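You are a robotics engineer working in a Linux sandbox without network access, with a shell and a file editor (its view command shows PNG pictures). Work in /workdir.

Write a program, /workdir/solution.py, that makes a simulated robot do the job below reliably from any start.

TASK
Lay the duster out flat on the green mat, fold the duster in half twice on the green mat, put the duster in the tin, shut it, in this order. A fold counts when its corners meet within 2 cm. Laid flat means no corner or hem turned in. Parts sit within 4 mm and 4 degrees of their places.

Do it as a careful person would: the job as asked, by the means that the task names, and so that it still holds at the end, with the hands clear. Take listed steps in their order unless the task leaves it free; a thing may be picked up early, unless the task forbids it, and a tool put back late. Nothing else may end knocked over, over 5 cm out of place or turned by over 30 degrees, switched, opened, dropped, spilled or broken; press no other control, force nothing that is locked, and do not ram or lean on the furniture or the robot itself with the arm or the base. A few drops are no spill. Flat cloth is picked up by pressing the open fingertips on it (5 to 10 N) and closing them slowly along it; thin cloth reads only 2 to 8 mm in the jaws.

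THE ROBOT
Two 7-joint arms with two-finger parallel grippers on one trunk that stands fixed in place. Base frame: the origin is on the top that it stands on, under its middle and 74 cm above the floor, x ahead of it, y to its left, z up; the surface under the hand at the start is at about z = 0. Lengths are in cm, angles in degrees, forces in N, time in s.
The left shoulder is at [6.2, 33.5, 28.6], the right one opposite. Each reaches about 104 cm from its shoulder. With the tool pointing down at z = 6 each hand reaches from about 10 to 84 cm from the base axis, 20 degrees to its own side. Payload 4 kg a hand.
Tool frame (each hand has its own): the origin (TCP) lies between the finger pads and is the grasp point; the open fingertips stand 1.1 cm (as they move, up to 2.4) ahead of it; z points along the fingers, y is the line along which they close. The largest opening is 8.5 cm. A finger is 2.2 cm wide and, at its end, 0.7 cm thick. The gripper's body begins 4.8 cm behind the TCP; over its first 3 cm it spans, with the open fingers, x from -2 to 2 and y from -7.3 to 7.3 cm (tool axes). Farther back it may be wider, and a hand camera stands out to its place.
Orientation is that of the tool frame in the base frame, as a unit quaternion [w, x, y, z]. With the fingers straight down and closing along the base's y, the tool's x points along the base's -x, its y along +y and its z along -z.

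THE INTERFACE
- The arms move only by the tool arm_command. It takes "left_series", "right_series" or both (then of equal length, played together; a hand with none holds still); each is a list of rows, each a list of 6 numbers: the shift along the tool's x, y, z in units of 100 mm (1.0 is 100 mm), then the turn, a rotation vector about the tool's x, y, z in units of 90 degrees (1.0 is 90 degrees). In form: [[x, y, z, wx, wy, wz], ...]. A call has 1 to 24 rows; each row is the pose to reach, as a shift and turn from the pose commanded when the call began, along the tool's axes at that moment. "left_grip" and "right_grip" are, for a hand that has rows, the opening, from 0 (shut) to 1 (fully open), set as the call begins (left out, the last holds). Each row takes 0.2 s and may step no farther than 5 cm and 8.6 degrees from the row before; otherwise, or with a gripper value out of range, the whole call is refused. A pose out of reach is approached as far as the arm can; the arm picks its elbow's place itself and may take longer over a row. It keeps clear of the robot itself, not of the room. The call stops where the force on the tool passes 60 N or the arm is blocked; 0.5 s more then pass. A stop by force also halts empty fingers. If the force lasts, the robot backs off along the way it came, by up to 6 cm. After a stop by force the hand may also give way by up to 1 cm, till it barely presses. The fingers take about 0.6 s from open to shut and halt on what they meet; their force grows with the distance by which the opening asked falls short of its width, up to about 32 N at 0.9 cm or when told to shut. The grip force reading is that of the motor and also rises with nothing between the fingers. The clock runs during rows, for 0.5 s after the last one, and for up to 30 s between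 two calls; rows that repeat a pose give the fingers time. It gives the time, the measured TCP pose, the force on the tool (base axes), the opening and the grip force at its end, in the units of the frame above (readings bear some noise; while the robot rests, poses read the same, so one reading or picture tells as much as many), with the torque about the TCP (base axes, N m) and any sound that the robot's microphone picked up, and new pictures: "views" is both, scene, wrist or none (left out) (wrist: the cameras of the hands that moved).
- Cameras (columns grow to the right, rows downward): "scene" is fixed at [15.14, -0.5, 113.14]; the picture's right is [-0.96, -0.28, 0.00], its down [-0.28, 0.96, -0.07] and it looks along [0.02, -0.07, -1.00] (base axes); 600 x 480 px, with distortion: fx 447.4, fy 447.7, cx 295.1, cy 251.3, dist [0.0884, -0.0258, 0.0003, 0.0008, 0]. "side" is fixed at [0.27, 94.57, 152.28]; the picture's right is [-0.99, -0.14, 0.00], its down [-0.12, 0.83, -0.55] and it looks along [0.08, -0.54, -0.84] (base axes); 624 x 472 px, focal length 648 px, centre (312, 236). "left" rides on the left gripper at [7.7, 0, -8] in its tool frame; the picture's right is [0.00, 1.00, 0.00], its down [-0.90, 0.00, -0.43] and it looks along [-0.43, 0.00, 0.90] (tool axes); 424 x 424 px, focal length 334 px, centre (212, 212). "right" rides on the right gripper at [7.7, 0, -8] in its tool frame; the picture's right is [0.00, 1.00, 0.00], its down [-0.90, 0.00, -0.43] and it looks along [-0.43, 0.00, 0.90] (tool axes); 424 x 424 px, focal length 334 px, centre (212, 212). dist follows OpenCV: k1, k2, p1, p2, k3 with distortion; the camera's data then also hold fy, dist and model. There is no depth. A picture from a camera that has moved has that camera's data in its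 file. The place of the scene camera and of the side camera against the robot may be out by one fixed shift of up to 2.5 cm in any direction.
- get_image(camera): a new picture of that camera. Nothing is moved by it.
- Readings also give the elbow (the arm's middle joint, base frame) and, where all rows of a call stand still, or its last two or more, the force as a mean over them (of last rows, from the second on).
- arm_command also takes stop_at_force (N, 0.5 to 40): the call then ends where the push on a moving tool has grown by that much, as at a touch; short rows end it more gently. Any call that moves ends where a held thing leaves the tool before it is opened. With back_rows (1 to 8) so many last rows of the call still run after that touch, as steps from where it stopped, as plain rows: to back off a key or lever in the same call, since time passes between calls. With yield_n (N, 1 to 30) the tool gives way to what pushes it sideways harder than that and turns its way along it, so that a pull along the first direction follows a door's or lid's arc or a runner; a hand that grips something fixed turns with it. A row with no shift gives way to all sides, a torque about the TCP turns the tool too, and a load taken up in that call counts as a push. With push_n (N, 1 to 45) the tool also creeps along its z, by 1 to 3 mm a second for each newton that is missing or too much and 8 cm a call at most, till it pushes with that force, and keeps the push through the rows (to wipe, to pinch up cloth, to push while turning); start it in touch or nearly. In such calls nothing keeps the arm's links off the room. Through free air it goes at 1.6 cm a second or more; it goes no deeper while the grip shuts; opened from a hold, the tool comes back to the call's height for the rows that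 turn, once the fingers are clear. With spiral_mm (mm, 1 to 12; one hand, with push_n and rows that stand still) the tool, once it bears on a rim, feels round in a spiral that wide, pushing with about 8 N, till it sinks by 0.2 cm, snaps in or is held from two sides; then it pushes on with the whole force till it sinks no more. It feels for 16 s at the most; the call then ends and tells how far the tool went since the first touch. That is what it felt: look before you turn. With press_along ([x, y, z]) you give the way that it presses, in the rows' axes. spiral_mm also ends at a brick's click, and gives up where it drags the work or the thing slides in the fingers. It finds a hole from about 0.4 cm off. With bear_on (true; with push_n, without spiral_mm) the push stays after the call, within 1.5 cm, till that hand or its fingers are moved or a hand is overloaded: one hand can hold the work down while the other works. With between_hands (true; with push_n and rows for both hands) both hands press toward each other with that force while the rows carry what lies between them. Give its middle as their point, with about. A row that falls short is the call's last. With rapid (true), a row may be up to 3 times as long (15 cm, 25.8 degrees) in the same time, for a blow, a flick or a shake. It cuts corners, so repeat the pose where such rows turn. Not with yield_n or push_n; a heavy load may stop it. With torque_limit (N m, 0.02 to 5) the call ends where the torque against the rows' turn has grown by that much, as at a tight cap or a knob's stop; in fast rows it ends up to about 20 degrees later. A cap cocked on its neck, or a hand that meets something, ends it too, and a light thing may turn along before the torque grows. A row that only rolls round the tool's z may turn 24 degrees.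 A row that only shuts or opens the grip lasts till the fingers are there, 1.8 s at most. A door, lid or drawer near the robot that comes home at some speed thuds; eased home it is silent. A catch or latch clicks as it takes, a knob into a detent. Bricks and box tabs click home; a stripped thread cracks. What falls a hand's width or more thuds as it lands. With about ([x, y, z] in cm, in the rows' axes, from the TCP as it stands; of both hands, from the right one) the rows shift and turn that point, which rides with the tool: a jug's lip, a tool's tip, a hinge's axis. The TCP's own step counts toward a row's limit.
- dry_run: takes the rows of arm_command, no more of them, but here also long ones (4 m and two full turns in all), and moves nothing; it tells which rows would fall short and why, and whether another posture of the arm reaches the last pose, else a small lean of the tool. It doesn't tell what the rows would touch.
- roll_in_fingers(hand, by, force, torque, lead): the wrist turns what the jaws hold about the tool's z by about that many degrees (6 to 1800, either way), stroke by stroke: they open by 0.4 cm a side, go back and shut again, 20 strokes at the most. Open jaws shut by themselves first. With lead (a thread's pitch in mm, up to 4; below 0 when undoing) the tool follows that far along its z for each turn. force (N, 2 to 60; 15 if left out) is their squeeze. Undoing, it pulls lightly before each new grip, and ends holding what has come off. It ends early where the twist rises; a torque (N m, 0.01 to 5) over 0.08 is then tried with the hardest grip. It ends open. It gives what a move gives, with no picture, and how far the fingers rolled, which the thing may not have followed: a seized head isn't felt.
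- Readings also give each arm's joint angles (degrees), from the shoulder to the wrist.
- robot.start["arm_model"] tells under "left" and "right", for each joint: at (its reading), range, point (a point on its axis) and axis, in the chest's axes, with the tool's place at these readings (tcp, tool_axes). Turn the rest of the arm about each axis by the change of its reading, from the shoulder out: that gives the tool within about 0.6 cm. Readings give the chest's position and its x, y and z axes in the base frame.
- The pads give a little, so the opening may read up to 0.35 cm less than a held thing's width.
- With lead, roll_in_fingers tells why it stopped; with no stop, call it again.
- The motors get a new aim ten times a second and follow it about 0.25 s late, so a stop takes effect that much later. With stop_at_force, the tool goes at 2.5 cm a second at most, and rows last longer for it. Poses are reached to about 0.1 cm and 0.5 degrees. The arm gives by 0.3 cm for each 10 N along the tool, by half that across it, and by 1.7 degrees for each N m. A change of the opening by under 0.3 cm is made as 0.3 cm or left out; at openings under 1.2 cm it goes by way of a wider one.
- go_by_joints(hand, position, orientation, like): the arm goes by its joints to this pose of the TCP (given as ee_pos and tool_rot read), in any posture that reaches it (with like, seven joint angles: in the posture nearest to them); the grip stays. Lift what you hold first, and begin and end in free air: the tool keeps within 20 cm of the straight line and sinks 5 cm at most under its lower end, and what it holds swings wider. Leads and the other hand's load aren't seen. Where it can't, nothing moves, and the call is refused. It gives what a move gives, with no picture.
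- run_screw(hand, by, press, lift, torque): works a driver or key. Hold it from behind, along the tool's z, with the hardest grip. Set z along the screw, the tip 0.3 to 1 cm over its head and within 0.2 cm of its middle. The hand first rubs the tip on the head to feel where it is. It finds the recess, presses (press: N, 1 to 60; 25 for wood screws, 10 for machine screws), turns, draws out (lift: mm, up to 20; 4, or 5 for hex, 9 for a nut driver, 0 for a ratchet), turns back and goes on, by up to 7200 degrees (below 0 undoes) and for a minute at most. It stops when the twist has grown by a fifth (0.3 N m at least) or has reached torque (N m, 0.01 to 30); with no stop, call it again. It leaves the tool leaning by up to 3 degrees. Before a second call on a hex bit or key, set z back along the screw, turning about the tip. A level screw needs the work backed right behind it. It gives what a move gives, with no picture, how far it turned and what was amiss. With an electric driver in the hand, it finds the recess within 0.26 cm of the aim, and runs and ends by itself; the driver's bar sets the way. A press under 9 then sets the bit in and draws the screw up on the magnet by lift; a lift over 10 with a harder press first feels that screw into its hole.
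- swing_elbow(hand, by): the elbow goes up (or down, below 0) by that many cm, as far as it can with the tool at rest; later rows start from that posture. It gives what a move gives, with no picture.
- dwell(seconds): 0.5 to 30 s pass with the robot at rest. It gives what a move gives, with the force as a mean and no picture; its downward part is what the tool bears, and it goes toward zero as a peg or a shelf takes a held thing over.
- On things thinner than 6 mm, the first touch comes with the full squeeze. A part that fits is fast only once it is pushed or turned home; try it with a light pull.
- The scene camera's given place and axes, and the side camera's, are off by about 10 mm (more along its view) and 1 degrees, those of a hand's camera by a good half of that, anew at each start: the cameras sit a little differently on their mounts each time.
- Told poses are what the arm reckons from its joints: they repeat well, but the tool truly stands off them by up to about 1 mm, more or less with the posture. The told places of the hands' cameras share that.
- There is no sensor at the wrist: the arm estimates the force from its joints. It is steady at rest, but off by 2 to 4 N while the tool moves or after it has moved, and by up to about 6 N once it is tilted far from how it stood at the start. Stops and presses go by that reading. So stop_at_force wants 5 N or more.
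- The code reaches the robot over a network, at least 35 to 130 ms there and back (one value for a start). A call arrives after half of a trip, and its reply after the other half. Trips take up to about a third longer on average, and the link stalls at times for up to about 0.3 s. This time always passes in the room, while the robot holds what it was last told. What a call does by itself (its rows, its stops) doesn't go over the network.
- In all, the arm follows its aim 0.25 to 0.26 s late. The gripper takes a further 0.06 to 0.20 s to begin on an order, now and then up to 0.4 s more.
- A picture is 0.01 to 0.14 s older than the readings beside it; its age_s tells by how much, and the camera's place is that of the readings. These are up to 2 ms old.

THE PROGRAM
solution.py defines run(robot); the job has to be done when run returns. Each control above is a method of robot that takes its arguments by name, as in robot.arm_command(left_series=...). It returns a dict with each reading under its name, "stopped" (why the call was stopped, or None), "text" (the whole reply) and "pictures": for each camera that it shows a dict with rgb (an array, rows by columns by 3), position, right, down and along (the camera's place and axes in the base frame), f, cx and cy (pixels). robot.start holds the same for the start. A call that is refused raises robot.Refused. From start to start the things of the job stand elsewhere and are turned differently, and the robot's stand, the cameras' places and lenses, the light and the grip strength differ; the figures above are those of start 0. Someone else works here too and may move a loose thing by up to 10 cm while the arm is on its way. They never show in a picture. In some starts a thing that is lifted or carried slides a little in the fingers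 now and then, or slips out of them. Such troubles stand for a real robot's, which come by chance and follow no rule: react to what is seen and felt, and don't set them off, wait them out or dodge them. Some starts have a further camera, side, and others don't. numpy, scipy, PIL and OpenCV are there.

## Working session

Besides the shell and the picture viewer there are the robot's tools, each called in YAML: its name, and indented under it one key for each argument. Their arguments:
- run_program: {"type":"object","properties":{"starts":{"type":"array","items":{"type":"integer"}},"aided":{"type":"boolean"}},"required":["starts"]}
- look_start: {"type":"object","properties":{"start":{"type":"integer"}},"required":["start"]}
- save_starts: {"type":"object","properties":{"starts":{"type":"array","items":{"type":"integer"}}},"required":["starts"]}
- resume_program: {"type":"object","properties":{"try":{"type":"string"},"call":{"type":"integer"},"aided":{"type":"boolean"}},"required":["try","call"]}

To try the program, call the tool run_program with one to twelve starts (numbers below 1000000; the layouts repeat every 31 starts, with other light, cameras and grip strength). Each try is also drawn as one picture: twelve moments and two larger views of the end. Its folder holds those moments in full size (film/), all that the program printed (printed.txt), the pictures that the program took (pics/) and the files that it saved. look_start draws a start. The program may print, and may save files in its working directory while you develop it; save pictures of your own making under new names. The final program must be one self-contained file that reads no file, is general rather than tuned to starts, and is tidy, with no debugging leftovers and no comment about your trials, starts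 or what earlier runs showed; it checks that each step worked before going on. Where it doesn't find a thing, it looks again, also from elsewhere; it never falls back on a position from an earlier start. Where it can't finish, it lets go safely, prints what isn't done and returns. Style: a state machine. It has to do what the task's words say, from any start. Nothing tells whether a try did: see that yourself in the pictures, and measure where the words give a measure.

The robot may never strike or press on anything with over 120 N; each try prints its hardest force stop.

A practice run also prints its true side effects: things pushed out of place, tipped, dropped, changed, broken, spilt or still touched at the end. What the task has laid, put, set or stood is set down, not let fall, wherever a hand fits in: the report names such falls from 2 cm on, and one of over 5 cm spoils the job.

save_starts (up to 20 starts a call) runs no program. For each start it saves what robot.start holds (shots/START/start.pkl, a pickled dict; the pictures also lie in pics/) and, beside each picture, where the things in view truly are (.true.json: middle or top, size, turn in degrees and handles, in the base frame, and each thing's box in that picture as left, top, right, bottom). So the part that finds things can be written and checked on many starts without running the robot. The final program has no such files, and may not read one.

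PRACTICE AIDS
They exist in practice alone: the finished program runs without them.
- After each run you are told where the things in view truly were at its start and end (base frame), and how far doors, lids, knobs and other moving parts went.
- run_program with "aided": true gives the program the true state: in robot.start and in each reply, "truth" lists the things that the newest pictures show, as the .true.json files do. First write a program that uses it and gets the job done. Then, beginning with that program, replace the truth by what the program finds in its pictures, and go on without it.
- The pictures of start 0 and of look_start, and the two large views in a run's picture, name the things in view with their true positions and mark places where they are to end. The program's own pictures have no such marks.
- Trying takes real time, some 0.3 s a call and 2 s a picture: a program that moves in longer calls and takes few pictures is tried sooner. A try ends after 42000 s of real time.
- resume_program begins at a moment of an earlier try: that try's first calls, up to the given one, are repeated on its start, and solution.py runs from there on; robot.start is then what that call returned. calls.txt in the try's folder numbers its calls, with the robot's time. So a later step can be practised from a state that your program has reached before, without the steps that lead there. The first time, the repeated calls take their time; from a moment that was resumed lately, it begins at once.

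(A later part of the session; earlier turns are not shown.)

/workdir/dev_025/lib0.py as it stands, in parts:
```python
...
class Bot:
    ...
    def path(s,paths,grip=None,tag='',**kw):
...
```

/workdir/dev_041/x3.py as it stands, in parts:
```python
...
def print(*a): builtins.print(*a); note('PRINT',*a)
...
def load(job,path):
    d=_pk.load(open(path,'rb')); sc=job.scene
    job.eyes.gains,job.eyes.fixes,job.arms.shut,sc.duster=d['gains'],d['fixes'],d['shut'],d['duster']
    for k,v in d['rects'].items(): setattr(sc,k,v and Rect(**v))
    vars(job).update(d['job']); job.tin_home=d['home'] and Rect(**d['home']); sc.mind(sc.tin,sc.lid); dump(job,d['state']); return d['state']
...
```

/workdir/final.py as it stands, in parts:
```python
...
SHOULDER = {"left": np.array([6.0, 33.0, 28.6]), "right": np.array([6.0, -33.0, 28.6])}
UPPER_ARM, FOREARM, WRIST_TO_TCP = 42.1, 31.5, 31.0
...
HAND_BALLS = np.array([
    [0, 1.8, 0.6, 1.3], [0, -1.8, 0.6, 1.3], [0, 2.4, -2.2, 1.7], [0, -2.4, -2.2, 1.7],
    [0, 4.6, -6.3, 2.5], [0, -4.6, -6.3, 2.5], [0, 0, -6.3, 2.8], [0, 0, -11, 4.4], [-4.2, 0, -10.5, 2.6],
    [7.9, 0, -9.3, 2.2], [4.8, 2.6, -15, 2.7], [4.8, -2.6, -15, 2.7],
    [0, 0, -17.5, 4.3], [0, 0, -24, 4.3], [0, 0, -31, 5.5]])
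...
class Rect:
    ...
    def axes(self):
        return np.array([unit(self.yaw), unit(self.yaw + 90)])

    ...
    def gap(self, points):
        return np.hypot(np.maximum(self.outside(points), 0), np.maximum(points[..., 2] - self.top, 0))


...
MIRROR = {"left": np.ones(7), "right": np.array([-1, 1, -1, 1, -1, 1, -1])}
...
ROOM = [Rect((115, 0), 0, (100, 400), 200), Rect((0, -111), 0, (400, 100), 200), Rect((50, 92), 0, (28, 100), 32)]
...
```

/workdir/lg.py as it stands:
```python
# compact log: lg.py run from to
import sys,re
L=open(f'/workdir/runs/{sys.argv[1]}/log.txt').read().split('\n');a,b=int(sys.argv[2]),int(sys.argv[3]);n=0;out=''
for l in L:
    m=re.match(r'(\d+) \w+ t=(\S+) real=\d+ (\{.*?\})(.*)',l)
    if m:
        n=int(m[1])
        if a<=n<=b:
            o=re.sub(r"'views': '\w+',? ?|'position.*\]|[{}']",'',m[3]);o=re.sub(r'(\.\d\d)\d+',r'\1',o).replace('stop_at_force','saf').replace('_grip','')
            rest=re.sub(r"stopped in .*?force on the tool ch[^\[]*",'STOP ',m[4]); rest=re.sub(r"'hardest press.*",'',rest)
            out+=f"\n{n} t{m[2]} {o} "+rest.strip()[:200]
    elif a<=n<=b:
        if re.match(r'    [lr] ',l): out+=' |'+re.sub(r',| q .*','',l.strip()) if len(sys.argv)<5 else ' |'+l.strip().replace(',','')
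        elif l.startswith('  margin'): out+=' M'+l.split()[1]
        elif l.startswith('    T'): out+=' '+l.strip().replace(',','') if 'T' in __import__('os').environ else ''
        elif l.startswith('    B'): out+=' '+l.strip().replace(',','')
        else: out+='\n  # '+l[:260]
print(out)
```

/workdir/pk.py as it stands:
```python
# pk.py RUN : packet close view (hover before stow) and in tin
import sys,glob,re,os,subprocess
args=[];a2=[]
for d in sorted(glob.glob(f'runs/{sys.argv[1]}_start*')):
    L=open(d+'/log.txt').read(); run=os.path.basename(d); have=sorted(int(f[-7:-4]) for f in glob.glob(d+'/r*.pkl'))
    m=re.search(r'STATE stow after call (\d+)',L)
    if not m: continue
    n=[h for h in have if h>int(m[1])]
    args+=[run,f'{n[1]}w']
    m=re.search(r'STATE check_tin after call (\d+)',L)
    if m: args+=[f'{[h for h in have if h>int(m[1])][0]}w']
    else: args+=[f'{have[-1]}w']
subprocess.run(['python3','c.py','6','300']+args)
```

```bash
cd /workdir && python3 c.py 6 300 042_start140 146l 147l 149l 150r 151l 152l 152r 153s 155s 155r 156s 160s 042_start129 144l 145l 147l 148r 149l 150l 150r 151s 153s 153r 154s 158s; python3 lg.py 042_start140 145 161 | cut -c1-150
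```

```text
145 t298.7  ['stops so far: 1'] |l [30.89 3.79 2.81] F [-3.1 -1.3 2.7] w 0.36 4.5 B tin [48.0 -19.7 2.5] 18.0 0 B tin lid [34.2 -42.9 1.8] 23.0 0
146 t299.5  ['stops so far: 1'] |l [30.93 3.91 3.26] F [-0.9 -0.1 -1.8] w 0.36 4.5 B tin [48.0 -19.7 2.5] 18.0 0 B tin lid [34.2 -42.9 1.8] 23.0 0
  # == pinch [. left [30.8, 2.6, 0.5, 0.4, 0.0, -3.3] 3.60 7.50 90.42] -> True M3.2
147 t303.1  ['stops so far: 1'] |l [30.22 6.52 7.9] F [-2.1 -1.0 1.6] w 0.36 3.4 B tin [48.0 -19.7 2.5] 18.0 0 B tin lid [34.2 -42.9 1.8] 23.0 0 M3.3
148 t308.4 saf: 15 ['stops so far: 1'] |r [25.46 0.39 4.79] F [3.0 -1.3 -1.3] w 7.0 0.1 B tin [48.0 -19.7 2.5] 18.0 0 B tin lid [34.2 -42.9 1.8] 23.0 
149 t311.0 saf: 15 ['stops so far: 1'] |r [25.41 5.46 4.8] F [1.3 -2.5 -2.8] w 7.0 0.0 B tin [48.0 -19.7 2.5] 18.0 0 B tin lid [34.2 -42.9 1.8] 23.0 0
150 t313.6  ['stops so far: 1'] |l [31.04 5.34 4.48] F [-1.5 0.3 1.5] w 0.36 3.0 |r [22.07 6.18 4.85] F [2.7 -0.5 -2.2] w 7.0 0.1 B tin [48.0 -19.7 2.
151 t314.8 right: 0.52 ['stops so far: 1'] |r [22.12 4.89 4.35] F [1.4 -1.1 -4.2] w 4.49 0.1 B tin [48.0 -19.7 2.5] 18.0 0 B tin lid [34.2 -42.9 1.8] 
152 t315.9 right: 0.29 ['stops so far: 1'] |r [22.24 4.07 3.79] F [1.1 1.1 -1.9] w 2.48 0.1 B tin [48.0 -19.7 2.5] 18.0 0 B tin lid [34.2 -42.9 1.8] 2
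153 t317.1 left: 0.28 ['stops so far: 1'] |l [31.04 5.37 4.49] F [-1.3 0.2 1.6] w 2.38 0.2 B tin [48.0 -19.7 2.5] 18.0 0 B tin lid [34.2 -42.9 1.8] 23
154 t318.7  ['stops so far: 1'] |l [32.98 11.26 14.07] F [-2.4 -1.3 1.1] w 2.38 0.0
155 t319.8 right: 0.14 ['stops so far: 1'] |r [22.2 3.6 3.24] F [1.0 -1.1 -3.5] w 1.19 0.0 B tin [48.0 -19.7 2.5] 18.0 0 B tin lid [34.2 -42.9 1.8] 23
156 t321.0 right: 0.0 ['stops so far: 1'] |r [22.2 3.24 2.97] F [1.7 -0.4 -2.3] w 0.23 34.1 B tin [48.0 -19.7 2.5] 18.0 0 B tin lid [34.2 -42.9 1.8] 2
157 t323.5  ['stops so far: 1'] |l [32.96 11.32 18.13] F [-2.7 -0.4 0.4] w 2.38 0.1
158 t328.0 hand: left,  ['stops so far: 1'] |l [19.97 62.04 28.31] F [-0.9 0.2 -0.2] w 2.38 0.1
159 t328.7  ['stops so far: 1'] |l [20.1 61.99 28.26] F [-1.6 0.0 0.4] w 2.38 0.1 M2.9
160 t334.3  ['stops so far: 1'] |r [22.09 26.27 4.23] F [1.1 -0.6 0.5] w 0.23 34.1 B tin [48.0 -19.7 2.5] 18.0 0 B tin lid [34.2 -42.9 1.8] 23.0 0
161 t335.9 right: 0.39 ['stops so far: 1'] |r [22.06 26.29 4.19] F [0.6 -0.5 -0.5] w 3.43 0.1 B tin [48.0 -19.7 2.5] 18.0 0 B tin lid [34.2 -42.9 1.8]
```

View /workdir/m.png

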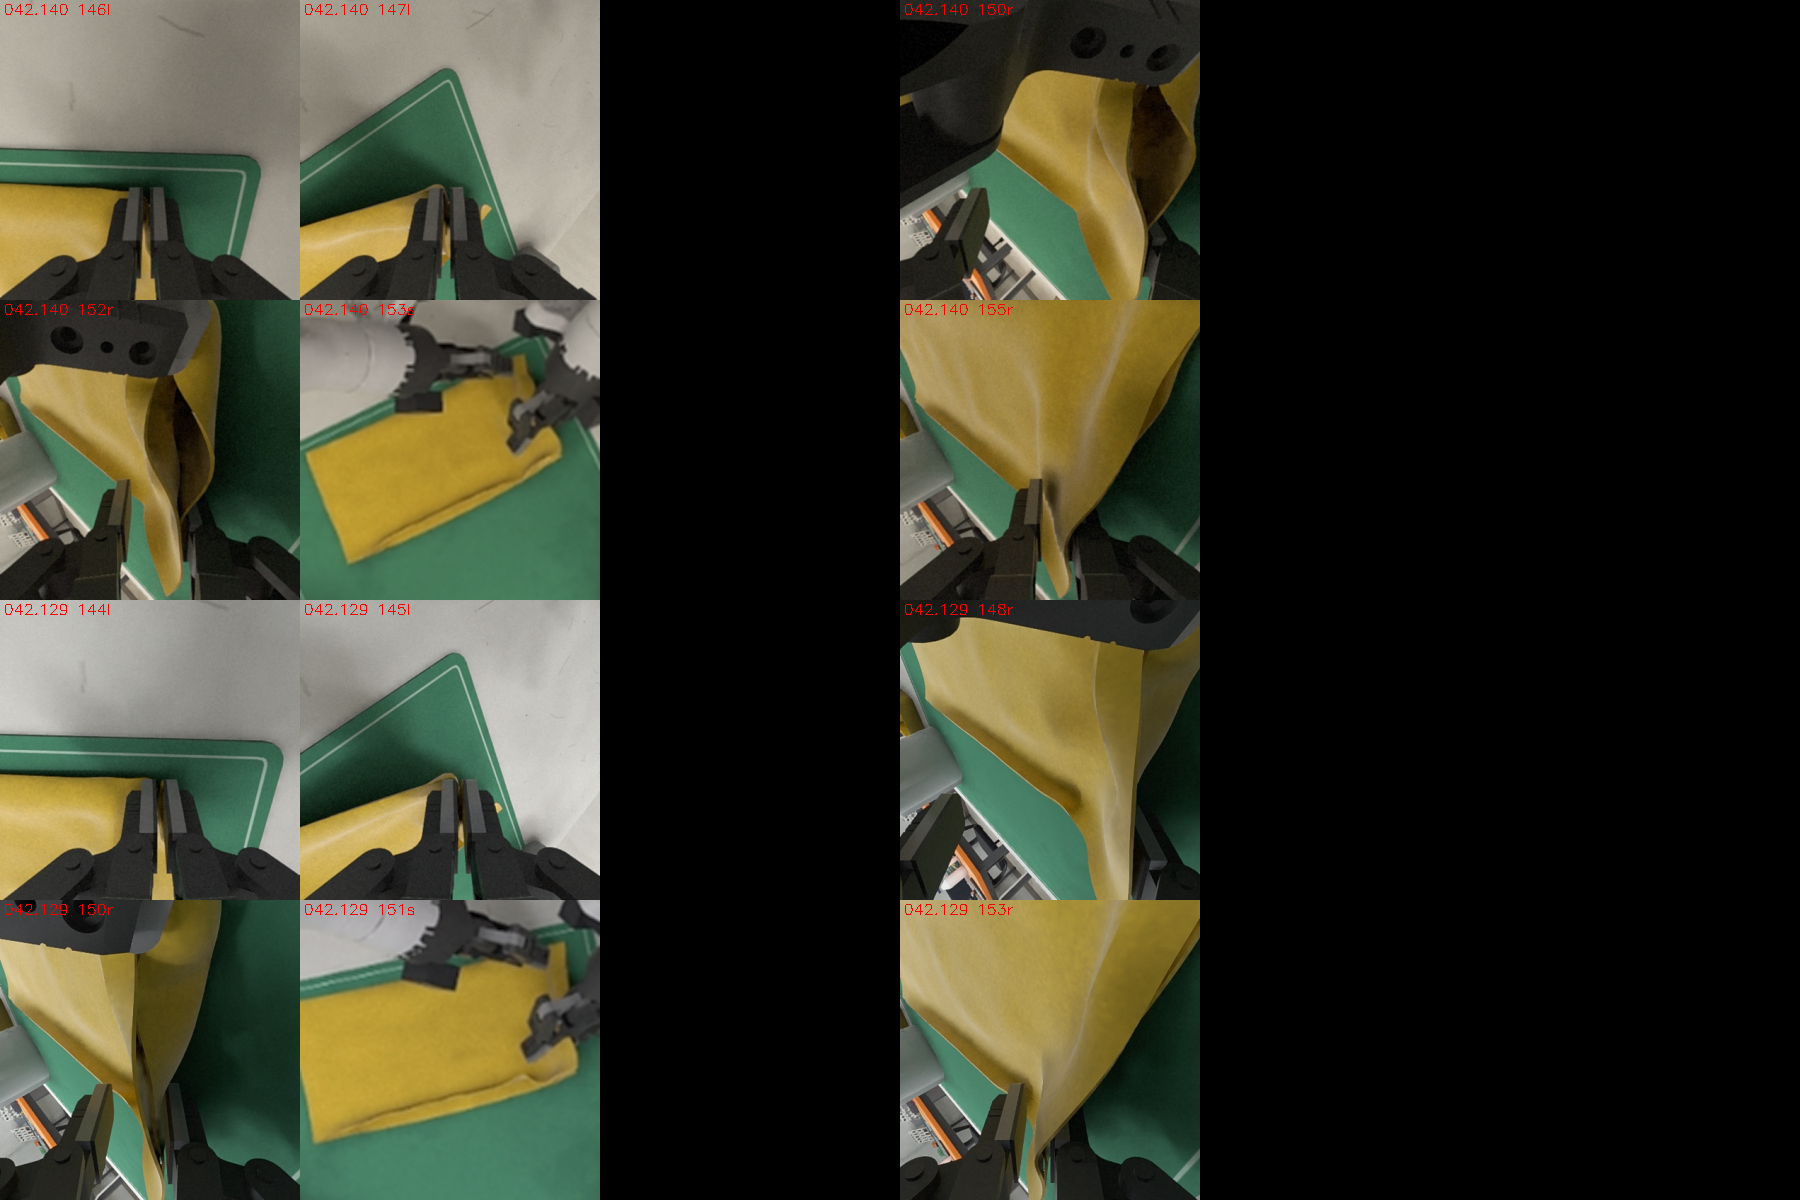

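```bash
cd /workdir && for r in 038 039 040; do python3 t18.py $r | grep check_folds | awk '{printf "%s ", $NF}'; echo; done; cat dev/scene.py dev/eyes.py; python3 - <<'EOF'
import pickle,glob
for s in (144,141,139):
    last=None
    for f in sorted(glob.glob(f'runs/042_start{s}/r*.pkl')):
        d=pickle.load(open(f,'rb'))
        for t in d.get('truth',[]):
            if 'leaflet' in t['name']:
                if t['centre']!=last: print(s,f[-7:-4],t['centre'],t.get('size'),t.get('yaw'))
                last=t['centre']
EOF
```

```text
top2.8 top1.9 top2.8 top2.1 top2.3 top2.1 top2.1 top3.1 
top2.2 top2.2 top2.0 top2.1 top2.1 top2.0 top2.1 top2.1 top2.2 top1.8 top2.1 top2.8 
top2.0 top3.8 top3.8 top2.7 top2.5 top3.4 top2.5 top3.6 top2.0 top3.7 top2.3 


# ---------------------------------------------------------------- the things

PARK = {"left": pose((20, 62), 26, 60), "right": pose((46, -36), 24, 0)}
ROOM = [Rect((115, 0), 0, (100, 400), 200), Rect((0, -111), 0, (400, 100), 200), Rect((50, 92), 0, (28, 100), 32)]
SEARCH = np.array([(36, -20), (42, 4), (30, -40), (18, -14), (24, 18)], float)
TIN_SIDE, TIN_HEIGHT, TIN_WALL = 18.6, 5.0, 0.5
LID_HEIGHT = 1.5


class Scene:
    """Finds the things and keeps where they were last seen."""

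    def __init__(self, arms, eyes):
        self.arms, self.eyes = arms, eyes
        self.mat = self.tin = self.lid = self.duster = None
        self.mind()

    def mind(self, *boxes):
        """Sets which boxes the arms keep clear of, besides the room."""
        self.arms.boxes = ROOM + list(boxes)

    def park(self, hand):
        if dist(self.arms.where(hand)[:3], PARK[hand][:3]) > 2:
            self.arms.travel(hand, unwound(hand, PARK[hand]))

    def overview(self, colour, least):
        """A colour's largest patch on the work top, from the fixed camera, if need be with the arms aside."""
        for aside in ((), HANDS):
            for hand in aside:
                self.park(hand)
            chart = Chart([self.eyes.snap("scene")], colour, (25, -10), 48, 0.5).keep_largest(2.0)
            if chart.area > least:
                return chart
        return None

    def find_mat(self):
        """Finds the mat, and by it how the hand cameras sit on their mounts."""
        seen = self.overview("green", 700)
        if seen is None:
            raise Trouble("the mat is not in sight")
        rough = bounding(seen.rim, 0.2)
        corner = max(rough.corners(), key=lambda c: c[0] - c[1])
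        near = corner + (rough.centre - corner) * 0.35
        views = {"left": ((near, 32, 8, -140), (near, 26, 8, 50), (rough.centre, 56, 18, -40)),
                 "right": ((rough.centre, 56, 18, 70), (near, 26, 8, -30), (near, 32, 8, 170))}
        sights = []
        for hand, places in views.items():
            self.park(OTHER[hand])
            sights += [(hand, self.eyes.look(hand, *place)) for place in places]
        wide = Chart([sights[2][1], sights[3][1]], "green", rough.centre, 35, 0.4).keep_largest(1.5)
        if wide.area < 700:
            raise Trouble("the mat is not in sight")
        mat, fixes = calibrate(sights, bounding(wide.rim, 0.2))
        self.mat = mat.facing(0)
        self.eyes.fixes.update(fixes)

    def find_boxes(self):
        """Finds the tin and its lid, from as many places as that takes."""
        self.park("left")
        sights = []
        for place in SEARCH:
            sights.append(self.eyes.look("right", place, 62, 20))
            found = {knob: square for square, knob in find_squares(sights, TIN_SIDE, (30, -15), 45, 0.45)}
            if len(found) == 2:
                self.tin, self.lid = fit_box(sights, found[False], TIN_HEIGHT)[0], fit_box(sights, found[True], LID_HEIGHT)[0]
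                return self.mind(self.tin, self.lid)
        raise Trouble("the tin and its lid are not both in sight")

    def measure(self, box):
        """Looks closely at a box that was seen before, and follows it if it has been moved."""
        self.park("left")
        for turn in (None, None, 120):
            sight = self.eyes.look("right", box.centre, 32 + box.top, 12, turn and self.arms.where("right")[3] + turn)
            before = box.centre
            if self.follow(box, [sight]) > 0.6 and dist(box.centre, before) < 4:
                return sight
        self.find_boxes()
        raise Trouble("the tin or its lid was not where it had been")

    def find_knob(self):
        """The place of the lid's knob, however the lid lies, as seen from straight above."""
        self.park("left")
        for place in ((self.tin.centre + self.lid.centre) / 2, self.tin.centre, self.lid.centre, *SEARCH):
            for height, reach in ((56, 28), (32, 9)):
                place = place if place is None else knob_in(self.eyes.look("right", place, height, reach / 2), place, reach)
            if place is not None:
                return place
        raise Trouble("the lid is not in sight")

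    @staticmethod
    def follow(box, sights):
        """Fits a box's place to sights; gives the share of its outline that they bear out."""
        guesses = [box] + [square for square, _ in find_squares(sights, TIN_SIDE, box.centre, 13, 0.15)[:1]]
        fit, share = max((fit_box(sights, guess, box.top) for guess in guesses), key=lambda f: f[1])
        if share > 0.25:
            box.centre, box.yaw = fit.centre, nearest(fit.yaw, box.yaw, 90)
        return share

    def find_duster(self):
        """The duster's outline, from as many places as it takes to see nearly all of it."""
        if self.duster is None:
            seen = self.overview("yellow", 40)
            self.duster = SEARCH[0] if seen is None else seen.rim.mean(0)
        hand = "left" if self.duster[1] < -8 and self.duster[0] < 25 else "right"
        self.park(OTHER[hand])
        sights, places = [], list(SEARCH)
        while len(sights) < 3 and places:
            yaw = self.arms.where(hand)[3] + 110 if sights else None
            sights.append(self.eyes.look(hand, self.duster, 48, 16, yaw))
            outline = Outline(sights, self.duster, 30)
            if outline.area < 60:
                sights, self.duster = [], places.pop(0)
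                continue
            self.duster = outline.centre
            if outline.open.mean() > 0.95:
                break
        if not sights:
            self.duster = None
            raise Trouble("the duster is not in sight")
        return outline

    def support(self, xy):
        """The height of what cloth lies on at a place."""
        return self.lid.top if self.lid.outside(xy) < 1 else 0.0


# ---------------------------------------------------------------- looking

class Eyes:
    """Takes pictures, from wherever a thing can be seen best."""

    def __init__(self, robot, arms):
        self.robot, self.arms = robot, arms
        self.gains = {name: white_gains(p["rgb"]) for name, p in robot.start["pictures"].items()}
        self.fixes = {name: np.zeros(6) for name in self.gains}

    def hiding(self, but=None):
        """Balls round the robot's parts, except for one hand."""
        parts = [FIXED_BALLS]
        for hand in HANDS:
            centres, radii = self.arms.balls(hand)
            first = len(HAND_BALLS) if hand == but else 0
            parts.append((centres[0, first:], radii[first:]))
        return np.vstack([c for c, _ in parts]), np.hstack([r for _, r in parts])

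    def snap(self, camera, close=False):
        if camera in HANDS:
            self.arms.hold([camera], 1, views="wrist")
            picture, opening = self.arms.reading["pictures"][camera], self.arms.width(camera)
        else:
            picture, opening = self.robot.get_image(camera=camera)["pictures"][camera], None
        return Sight(picture, self.gains[camera], self.fixes[camera], ((), ()) if close else self.hiding(camera), opening)

    def viewpoint(self, hand, xy, height, reach, yaw=None):
        """The pose from which a hand's camera best sees a round place on the table."""
        poses = np.array([pose((0, 0), 0, y, lean, y) for y in range(0, 360, 15) for lean in (-32, -20, -8, 4, 16)])
        tcp, rot = frames(poses)
        eye, aim = tcp + rot @ CAMERA_PLACE, rot @ CAMERA_AIM
        wanted = np.r_[xy[:2], 0] + aim * height / aim[:, 2:]
        poses[:, :3] = wanted - eye
        poses = unwound(hand, poses)
        ring = np.array([np.r_[xy[:2] + reach * unit(a), 0] for a in range(0, 360, 30)])
        other = self.arms.balls(OTHER[hand])
        centres, radii = np.vstack([FIXED_BALLS[0], other[0][0]]), np.r_[FIXED_BALLS[1], other[1]]
        hidden = [np.mean([(rod_distance(centres, e, p) < radii).any() for p in ring]) for e in wanted]
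        here = self.arms.where(hand)
        turn = abs(poses[:, 3] - here[3]) / 150 if yaw is None else abs(nearest(poses[:, 3], yaw) - yaw) / 30
        cost = (2 * np.maximum(SAFE_GAP + 1 - room_for(hand, poses, self.arms.boxes, other), 0) + turn
                + 3 * np.array(hidden) + np.degrees(np.arccos(-aim[:, 2])) / 20
                + np.maximum(abs(posture(hand, poses)[0][:, 6]) - 130, 0) / 10)
        return poses[cost.argmin()]

    def look(self, hand, xy, height, reach=10.0, yaw=None):
        self.arms.travel(hand, self.viewpoint(hand, xy, height, reach, yaw), grip={hand: FULL_OPENING})
        return self.snap(hand)
144 014 [43.4, 64.0, 13.3] [42.0, 19.3, 26.5] -90.0
144 169 [42.9, 67.0, 13.3] [42.0, 19.3, 26.5] -89.0
141 014 [43.4, 64.0, 13.3] [42.0, 19.3, 26.5] -90.0
141 160 [43.8, 64.9, 13.3] [42.0, 19.3, 26.5] -89.0
139 014 [43.4, 64.0, 13.3] [42.0, 19.3, 26.5] -90.0
139 264 [43.9, 64.4, 13.3] [42.0, 19.3, 26.5] -89.0
```

```bash
cd /workdir && grep -n -A3 -E '^(16[2-9]) ' runs/042_start144/log.txt | grep -vE '^\S*\s+[BT] ' | cut -c1-210 | head -50; python3 c.py 3 500 042_start144 169w 014w 000d
```

```text
572:162 arm_ t=344.4 real=2480 {'views': 'both', 'left_grip': 0.2823529411764706}  
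573-    l [30.67, 5.09, 4.45] F [-0.7, 1.0, 0.4] w 2.44 0.0 q [-21, 64, -62, 127, 52, 20, -45] e [41, 47, 48]
--
577:163 arm_ t=346.0 real=2493 {}  
578-    l [32.75, 11.01, 14.1] F [-0.9, -0.6, -0.2] w 2.44 0.1 q [-32, 50, -79, 122, 37, 42, -46] e [32, 51, 56]
579:164 arm_ t=347.1 real=2504 {'views': 'wrist', 'right_grip': 0.1411764705882353}  
580-    r [21.97, 3.37, 3.27] F [-0.7, -0.8, 3.1] w 1.2 0.0 q [10, 56, -30, 136, -121, 26, 101] e [40, -27, 53]
--
584:165 arm_ t=348.3 real=2519 {'views': 'wrist', 'right_grip': 0.0}  
585-    r [21.89, 3.15, 3.06] F [-1.0, 0.3, 2.5] w 0.24 24.0 q [11, 56, -28, 137, -122, 28, 103] e [40, -27, 52]
--
589:166 arm_ t=350.1 real=2544 {}  
590-    l [32.77, 10.98, 18.05] F [-0.1, -1.4, 0.1] w 2.44 0.1 q [-36, 47, -85, 119, 31, 48, -44] e [30, 52, 58]
591:167 go_b t=354.7 real=2600 {'hand': 'left', 'position': [20.0, 62.0, 28.3]}  
592-    l [20.0, 61.95, 28.26] F [1.0, 0.0, -1.0] w 2.44 0.1 q [-65, 4, 0, 107, 0, 69, 4] e [7, 36, 71]
593:168 arm_ t=355.4 real=2608 {}  
594-    l [20.01, 61.95, 28.26] F [1.1, -0.1, -1.1] w 2.44 0.0 q [-65, 4, 0, 107, 0, 69, 4] e [7, 36, 71]
595-  margin 2.4 at 0 of 22 {'right': [21.0, 26.0, 2.0, -2.0, 15.0, 13.0]}
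596:169 arm_ t=360.4 real=2669 {'views': 'wrist'}  
597-    r [21.96, 26.04, 4.19] F [-0.9, -3.8, 2.2] w 0.24 25.2 q [58, 78, -55, 34, -140, -95, 92] e [28, 1, 38]
```

View /workdir/m.png

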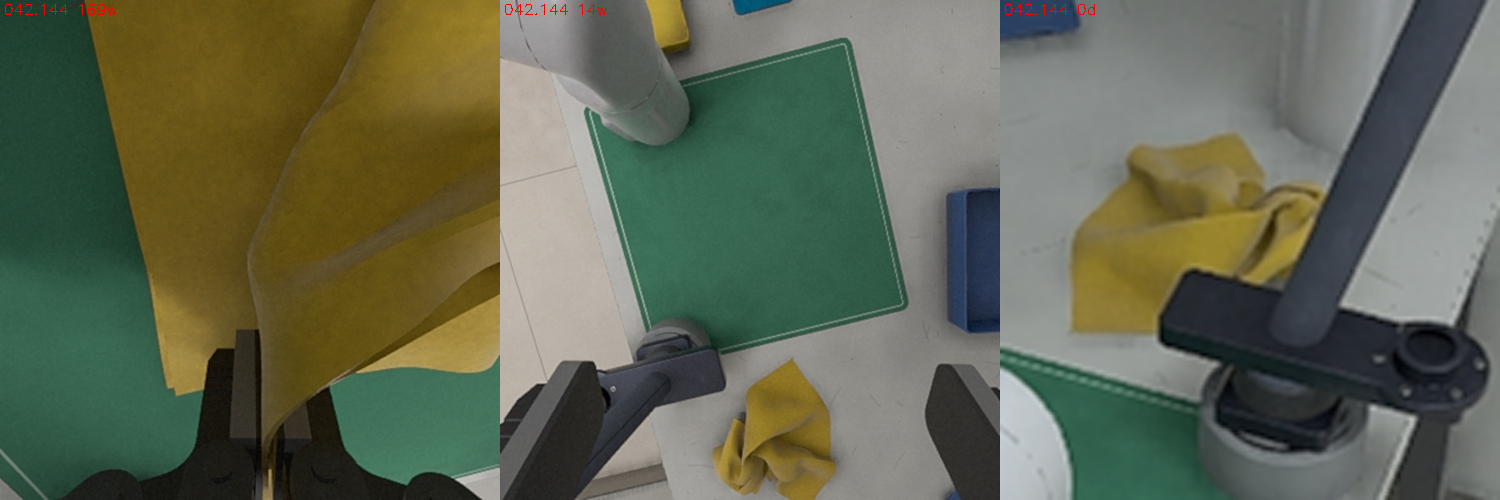

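```bash
cd /workdir && cat > sw.py <<'EOF'
import sys,glob,re,ast; sys.path.insert(0,'/workdir')
from final import *
def fk(hand,q):
    q=np.radians(np.array(q)*MIRROR[hand])*[-1,1,1,1,1,1,1]; rot,axes=np.eye(3),[]
    for k,a in enumerate(q):
        axes.append(rot[:,2-k%2]); rot=Rot.from_rotvec(a*axes[-1]).as_matrix()@rot
    e=SHOULDER[hand]+UPPER_ARM*axes[2]; w=e+FOREARM*axes[4]; t=w+WRIST_TO_TCP*axes[6]
    return np.vstack([t+HAND_BALLS[:,:3]@(rot*[-1,-1,1]).T,[w+(e-w)*k for k in(.25,.5,.75,1)]]),np.r_[HAND_BALLS[:,3],4.5,4.5,5.5,6.5],t
for d in sorted(glob.glob(f'runs/{sys.argv[1]}_start*')):
    q={};go=None;st='';out=[]
    for l in open(d+'/log.txt'):
        if l.startswith('STATE'): st=l.split()[1]
        if re.match(r'\d+ go_b',l) and 'REFUSED' not in l: go=l.split()[0]
        m=re.match(r'    ([lr]) \[.* q (\[.*?\])',l)
        if m:
            h={'l':'left','r':'right'}[m[1]]; n=np.array(ast.literal_eval(m[2]))
            if go and h in q:
                B=[fk(h,q[h]+(n-q[h])*t) for t in np.linspace(0,1,30)]
                g=[min((b.gap(c)-r).min() for c,r,t in B) for b in ROOM]; z=min(t[2] for c,r,t in B)
                if min(g)<6: out.append(f'{st}:{go}{h[0]} {np.round(g,1).tolist()} z{z:.0f}')
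                else: out.append('.')
            go=None; q[h]=n
    print(d[5:],*out)
EOF
python3 sw.py 042; python3 sw.py 040; python3 sw.py 041
```

```text
042_start125 find_things:10l [24.4, 76.4, 3.0] z28 . spread:35l [8.6, 35.2, -1.4] z28 . spread:88l [20.9, 83.6, -2.7] z18 spread:103l [20.9, 67.1, -2.5] z18 . fold_twice:288l [15.4, 67.8, -4.4] z14
042_start126 find_things:10l [23.4, 73.3, 2.2] z28 . . spread:45l [9.4, 37.9, -1.6] z28 . fold_twice:167l [15.4, 67.9, -4.4] z14 . shut:232r [20.0, 5.2, 48.7] z23
042_start128 find_things:14l [23.7, 74.3, 2.4] z28 . spread:39l [8.5, 35.1, -1.4] z28 . . fold_twice:168l [14.9, 67.5, -4.4] z14 . . shut:214r [21.1, 5.8, 55.9] z23
042_start129 find_things:10l [24.1, 75.6, 2.7] z28 . spread:35l [8.9, 35.2, -1.4] z28 spread:53l [21.9, 79.7, -2.8] z18 . fold_twice:156l [15.1, 67.7, -4.4] z14 check_folds:162r [25.7, 41.2, 0.9] z17
042_start135 find_things:10l [24.6, 75.8, 3.1] z28 . spread:44l [9.0, 35.7, -1.3] z28 . fold_twice:166l [14.5, 67.2, -4.4] z15 . .
042_start139 find_things:10l [21.5, 69.2, 1.5] z28 . spread:44l [10.0, 38.1, -1.3] z28 spread:62l [21.9, 79.8, -2.8] z18 . fold_twice:262l [14.9, 67.3, -4.4] z14
042_start140 find_things:10l [24.5, 76.9, 3.2] z28 . . spread:36l [11.2, 40.7, -1.3] z28 . fold_twice:158l [14.8, 67.5, -4.4] z14 . . .
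042_start141 find_things:10l [24.5, 75.9, 3.1] z28 . . spread:36l [7.9, 34.0, -1.3] z28 . fold_twice:158l [15.4, 68.0, -4.4] z14 . .
042_start143 find_things:10l [24.6, 76.6, 3.2] z28 . spread:35l [7.9, 35.2, -1.3] z28 . fold_twice:157l [15.4, 68.0, -4.4] z14 . shut:201r [25.6, 3.1, 52.5] z23 .
042_start144 find_things:10l [23.8, 75.0, 2.5] z28 . spread:35l [8.2, 35.0, -1.3] z28 . fold_twice:167l [15.0, 67.7, -4.4] z14 put_back:176r [0.0, 24.0, 13.0] z18 shut:241r [11.0, 4.5, 39.5] z23
042_start145 find_things:10l [23.4, 73.4, 2.1] z28 . spread:35l [8.3, 35.0, -1.3] z28 . fold_twice:159l [15.6, 68.0, -4.4] z14 .
042_start146 find_things:10l [24.2, 75.6, 2.8] z28 . . spread:36l [8.4, 34.9, -1.3] z28 . spread:89l [21.7, 83.9, -2.2] z18 fold_twice:158l [15.2, 68.1, -4.4] z14 .
040_start125 find_things:10l [24.5, 76.0, 3.2] z28 . spread:35l [8.7, 35.2, -1.3] z28 . spread:88l [20.4, 83.5, -2.7] z18 spread:103l [21.1, 68.5, -2.5] z18 spread:124l [21.6, 84.2, -2.2] z18 . spread:161l [19.4, 85.0, -3.8] z18 . fold_twice:241l [13.6, 67.4, -4.4] z17 check_folds:247r [25.6, 41.2, 0.5] z17 spread:321l [18.7, 79.2, -2.8] z17
040_start126 find_things:10l [23.4, 73.3, 2.2] z28 . . spread:36l [9.1, 37.1, -1.5] z28 . fold_twice:156l [13.3, 65.4, -4.4] z17 check_folds:162r [26.9, 41.2, 2.2] z18 . shut:204r [19.8, 4.8, 49.2] z23
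040_start128 find_things:14l [23.7, 74.5, 2.4] z28 . . spread:40l [9.4, 37.8, -1.3] z28 fold_twice:164l [13.1, 66.2, -4.4] z17 . . shut:210r [20.8, 5.8, 55.2] z23
040_start129 find_things:10l [24.2, 75.6, 2.8] z28 . spread:35l [8.6, 35.2, -1.3] z28 spread:53l [21.9, 79.8, -2.8] z18 . fold_twice:160l [13.4, 67.7, -4.4] z17 .
040_start135 . find_things:12l [24.6, 76.4, 3.2] z28 . spread:37l [8.5, 35.0, -1.4] z28 . fold_twice:157l [13.1, 67.2, -4.4] z17 . .
040_start139 find_things:10l [21.5, 69.1, 1.4] z28 . spread:35l [10.1, 38.1, -1.3] z28 . . spread:358l [23.8, 84.0, -2.2] z18
040_start140 find_things:10l [24.8, 76.9, 3.5] z28 . . spread:36l [11.3, 40.7, -1.3] z28 spread:68l [23.2, 81.8, -3.1] z18 . fold_twice:195l [13.2, 65.9, -4.4] z17 . .
040_start141 find_things:10l [24.5, 76.0, 3.0] z28 . . spread:36l [7.9, 33.9, -1.3] z28 fold_twice:158l [13.3, 67.2, -4.4] z18 . . .
040_start143 find_things:10l [24.5, 77.0, 3.2] z28 . spread:35l [7.8, 34.5, -1.3] z28 . spread:88l [22.3, 83.9, -2.2] z18 fold_twice:169l [13.8, 67.5, -4.4] z17 . . shut:224r [27.4, 3.3, 53.5] z23 shut:235r [27.9, 3.9, 57.8] z23 shut:246r [27.8, 3.5, 57.6] z23 shut:260r [28.0, 4.3, 57.5] z23
040_start144 find_things:10l [23.8, 75.0, 2.6] z28 . spread:35l [8.4, 34.9, -1.4] z28 . fold_twice:168l [13.6, 67.4, -4.4] z17 put_back:177r [-0.1, 24.0, 13.1] z18 .
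040_start145 find_things:10l [23.3, 72.9, 2.0] z28 . spread:35l [8.4, 34.4, -1.6] z28 spread:53l [22.0, 79.3, -2.6] z18 . . spread:219l [24.6, 75.9, -2.2] z18 fold_twice:308l [13.6, 67.3, -4.4] z17 check_folds:314r [26.4, 41.3, 1.5] z17
040_start146 find_things:10l [24.3, 75.8, 2.8] z28 . . spread:36l [8.4, 34.8, -1.3] z28 . fold_twice:156l [13.2, 66.7, -4.4] z17 . . . .
041_start1 find_things:10l [24.2, 75.8, 3.0] z28 .
041_start11 find_things:10l [21.5, 69.0, 1.4] z28 . . . check_lid:74r [23.3, 4.3, 69.5] z22 check_lid:77r [20.2, 4.3, 49.8] z22 check_lid:80r [19.6, 3.5, 49.7] z23 . shut:119r [20.0, 4.3, 49.9] z23 .
041_start128 find_things:14l [23.8, 74.7, 2.4] z28 . check_lid:62r [27.1, 3.3, 71.1] z22 check_lid:65r [21.4, 3.3, 55.6] z22 check_lid:68r [21.1, 5.8, 56.5] z23 . . . . .
041_start143 find_things:10l [24.6, 76.6, 3.2] z28 . . check_lid:49r [28.2, 4.7, 57.2] z22 check_lid:52r [28.5, 3.7, 57.7] z23 check_lid:67r [27.8, 5.3, 57.4] z24 . shut:95r [27.3, 5.5, 58.4] z24 .
041_start144 find_things:10l [24.0, 75.2, 2.6] z28 . .
041_start146 find_things:10l [24.3, 75.7, 2.9] z28 . . . check_lid:50r [23.8, 5.1, 53.9] z22 check_lid:53r [23.5, 4.3, 53.9] z23 . check_lid:79r [23.9, 5.6, 53.6] z22 check_lid:82r [23.5, 4.7, 53.2] z23 check_lid:93r [24.9, 5.3, 70.8] z22 check_lid:96r [23.5, 5.3, 53.2] z22 shut:99r [23.3, 4.5, 53.5] z23
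041_start17 find_things:10l [23.4, 72.9, 2.0] z28 . . . . . . .
041_start19 find_things:10l [24.1, 75.1, 2.8] z28 . . . . check_lid:79r [27.8, 4.9, 58.4] z24 . shut:107r [27.5, 4.7, 58.7] z23 .
041_start2 find_things:10l [23.7, 73.7, 2.5] z28 . . . . check_lid:53r [19.5, 5.6, 48.8] z23
041_start21 find_things:10l [23.5, 73.9, 2.2] z28 . .
041_start4 find_things:10l [23.9, 74.4, 2.6] z28 . check_lid:46r [27.5, 4.2, 70.7] z22 check_lid:49r [21.5, 4.2, 55.7] z22 . check_lid:75r [27.4, 4.1, 70.7] z22 check_lid:78r [21.6, 4.1, 55.1] z22 check_lid:103r [26.9, 4.1, 71.1] z22 check_lid:106r [21.4, 3.8, 55.7] z22 check_lid:122r [25.5, 4.4, 64.5] z22 check_lid:125r [21.8, 4.2, 55.5] z22 shut:128r [21.6, 3.5, 55.5] z23
041_start5 find_things:10l [24.8, 77.6, 3.5] z28 . . . .
```

```bash
cd /workdir && python3 pk.py 040; for d in dev_037 dev_038 dev_039 dev_040; do grep -hE '^FLIP_(PATH|STROKE|ASIDE)' $d/fold.py; done; python3 t18.py 040 | grep -E 'check_folds|runs' | cut -c1-80 | paste - - | head -14
```

```text
FLIP_PATH = ((0.08, 3.5, -7), (0.3, 8, -3), (0.52, 10.3, 3), (0.78, 8.3, 17), (0.94, 4.8, 31), (1, 2.3, 35))
FLIP_STROKE = ((1.5, 1.6, 21), (3, 1.2, 7), (6, 1.1, 0))
FLIP_PATH = ((0.03, 0.12, -39), (0.18, 0.3, -25), (0.5, 0.41, -5), (0.75, 0.35, 8), (0.92, 0.2, 12), (1, 0.05, 13))
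FLIP_STROKE = ((1.2, 2.0, 8), (2.7, 1.6, 2), (5.5, 1.3, 0))
FLIP_PATH = ((0.03, 0.12, -39), (0.18, 0.3, -25), (0.5, 0.41, -5), (0.75, 0.35, 8), (0.95, 0.2, 12), (1, 0.05, 13))
FLIP_STROKE = ((-0.5, 2.0, 8), (1.0, 1.7, 2), (3.8, 1.5, 0), (3.8, 5, 0), (0, 12, 0))
FLIP_ASIDE, FLIP_SHORT = 10.0, 2.5
FLIP_PATH = ((0.03, 0.12, -39), (0.18, 0.3, -25), (0.5, 0.41, -5), (0.75, 0.35, 8), (0.95, 0.2, 12), (1, 0.05, 13))
FLIP_STROKE = ((-0.5, 2.0, 8), (1.0, 1.7, 2), (3.8, 1.5, 0), (3.8, 5, 0), (0, 12, 0))
FLIP_ASIDE, FLIP_SHORT = 10.0, 3.6
runs/040_start125	  check_folds@245 max3.0 xy3.0 z[1.4, 0.4, 0.8, 0.3] top2.0
runs/040_start126	  check_folds@160 max2.4 xy2.4 z[0.7, 0.8, 0.7, 0.6] top3.8
runs/040_start128	  check_folds@168 max1.8 xy1.7 z[1.2, 0.7, 0.6, 0.4] top3.8
runs/040_start129	  check_folds@164 max2.2 xy2.1 z[0.9, 1.3, 0.8, 0.9] top2.7
runs/040_start135	  check_folds@161 max2.2 xy2.1 z[0.5, 1.0, 0.4, 0.3] top2.5
runs/040_start139	runs/040_start140
  check_folds@199 max2.9 xy2.7 z[0.6, 0.6, 1.2, 0.3] top3.4	runs/040_start141
  check_folds@162 max2.1 xy2.1 z[0.8, 0.5, 0.5, 0.3] top2.5	runs/040_start143
  check_folds@173 max2.7 xy2.6 z[0.6, 1.1, 0.5, 0.3] top3.6	runs/040_start144
  check_folds@172 max3.1 xy3.1 z[0.3, 0.6, 0.5, 0.3] top2.0	runs/040_start145
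  check_folds@312 max2.5 xy2.4 z[0.9, 0.3, 0.5, 0.3] top3.7	runs/040_start146
  check_folds@160 max2.0 xy1.9 z[1.7, 1.0, 1.0, 0.9] top2.3	
```

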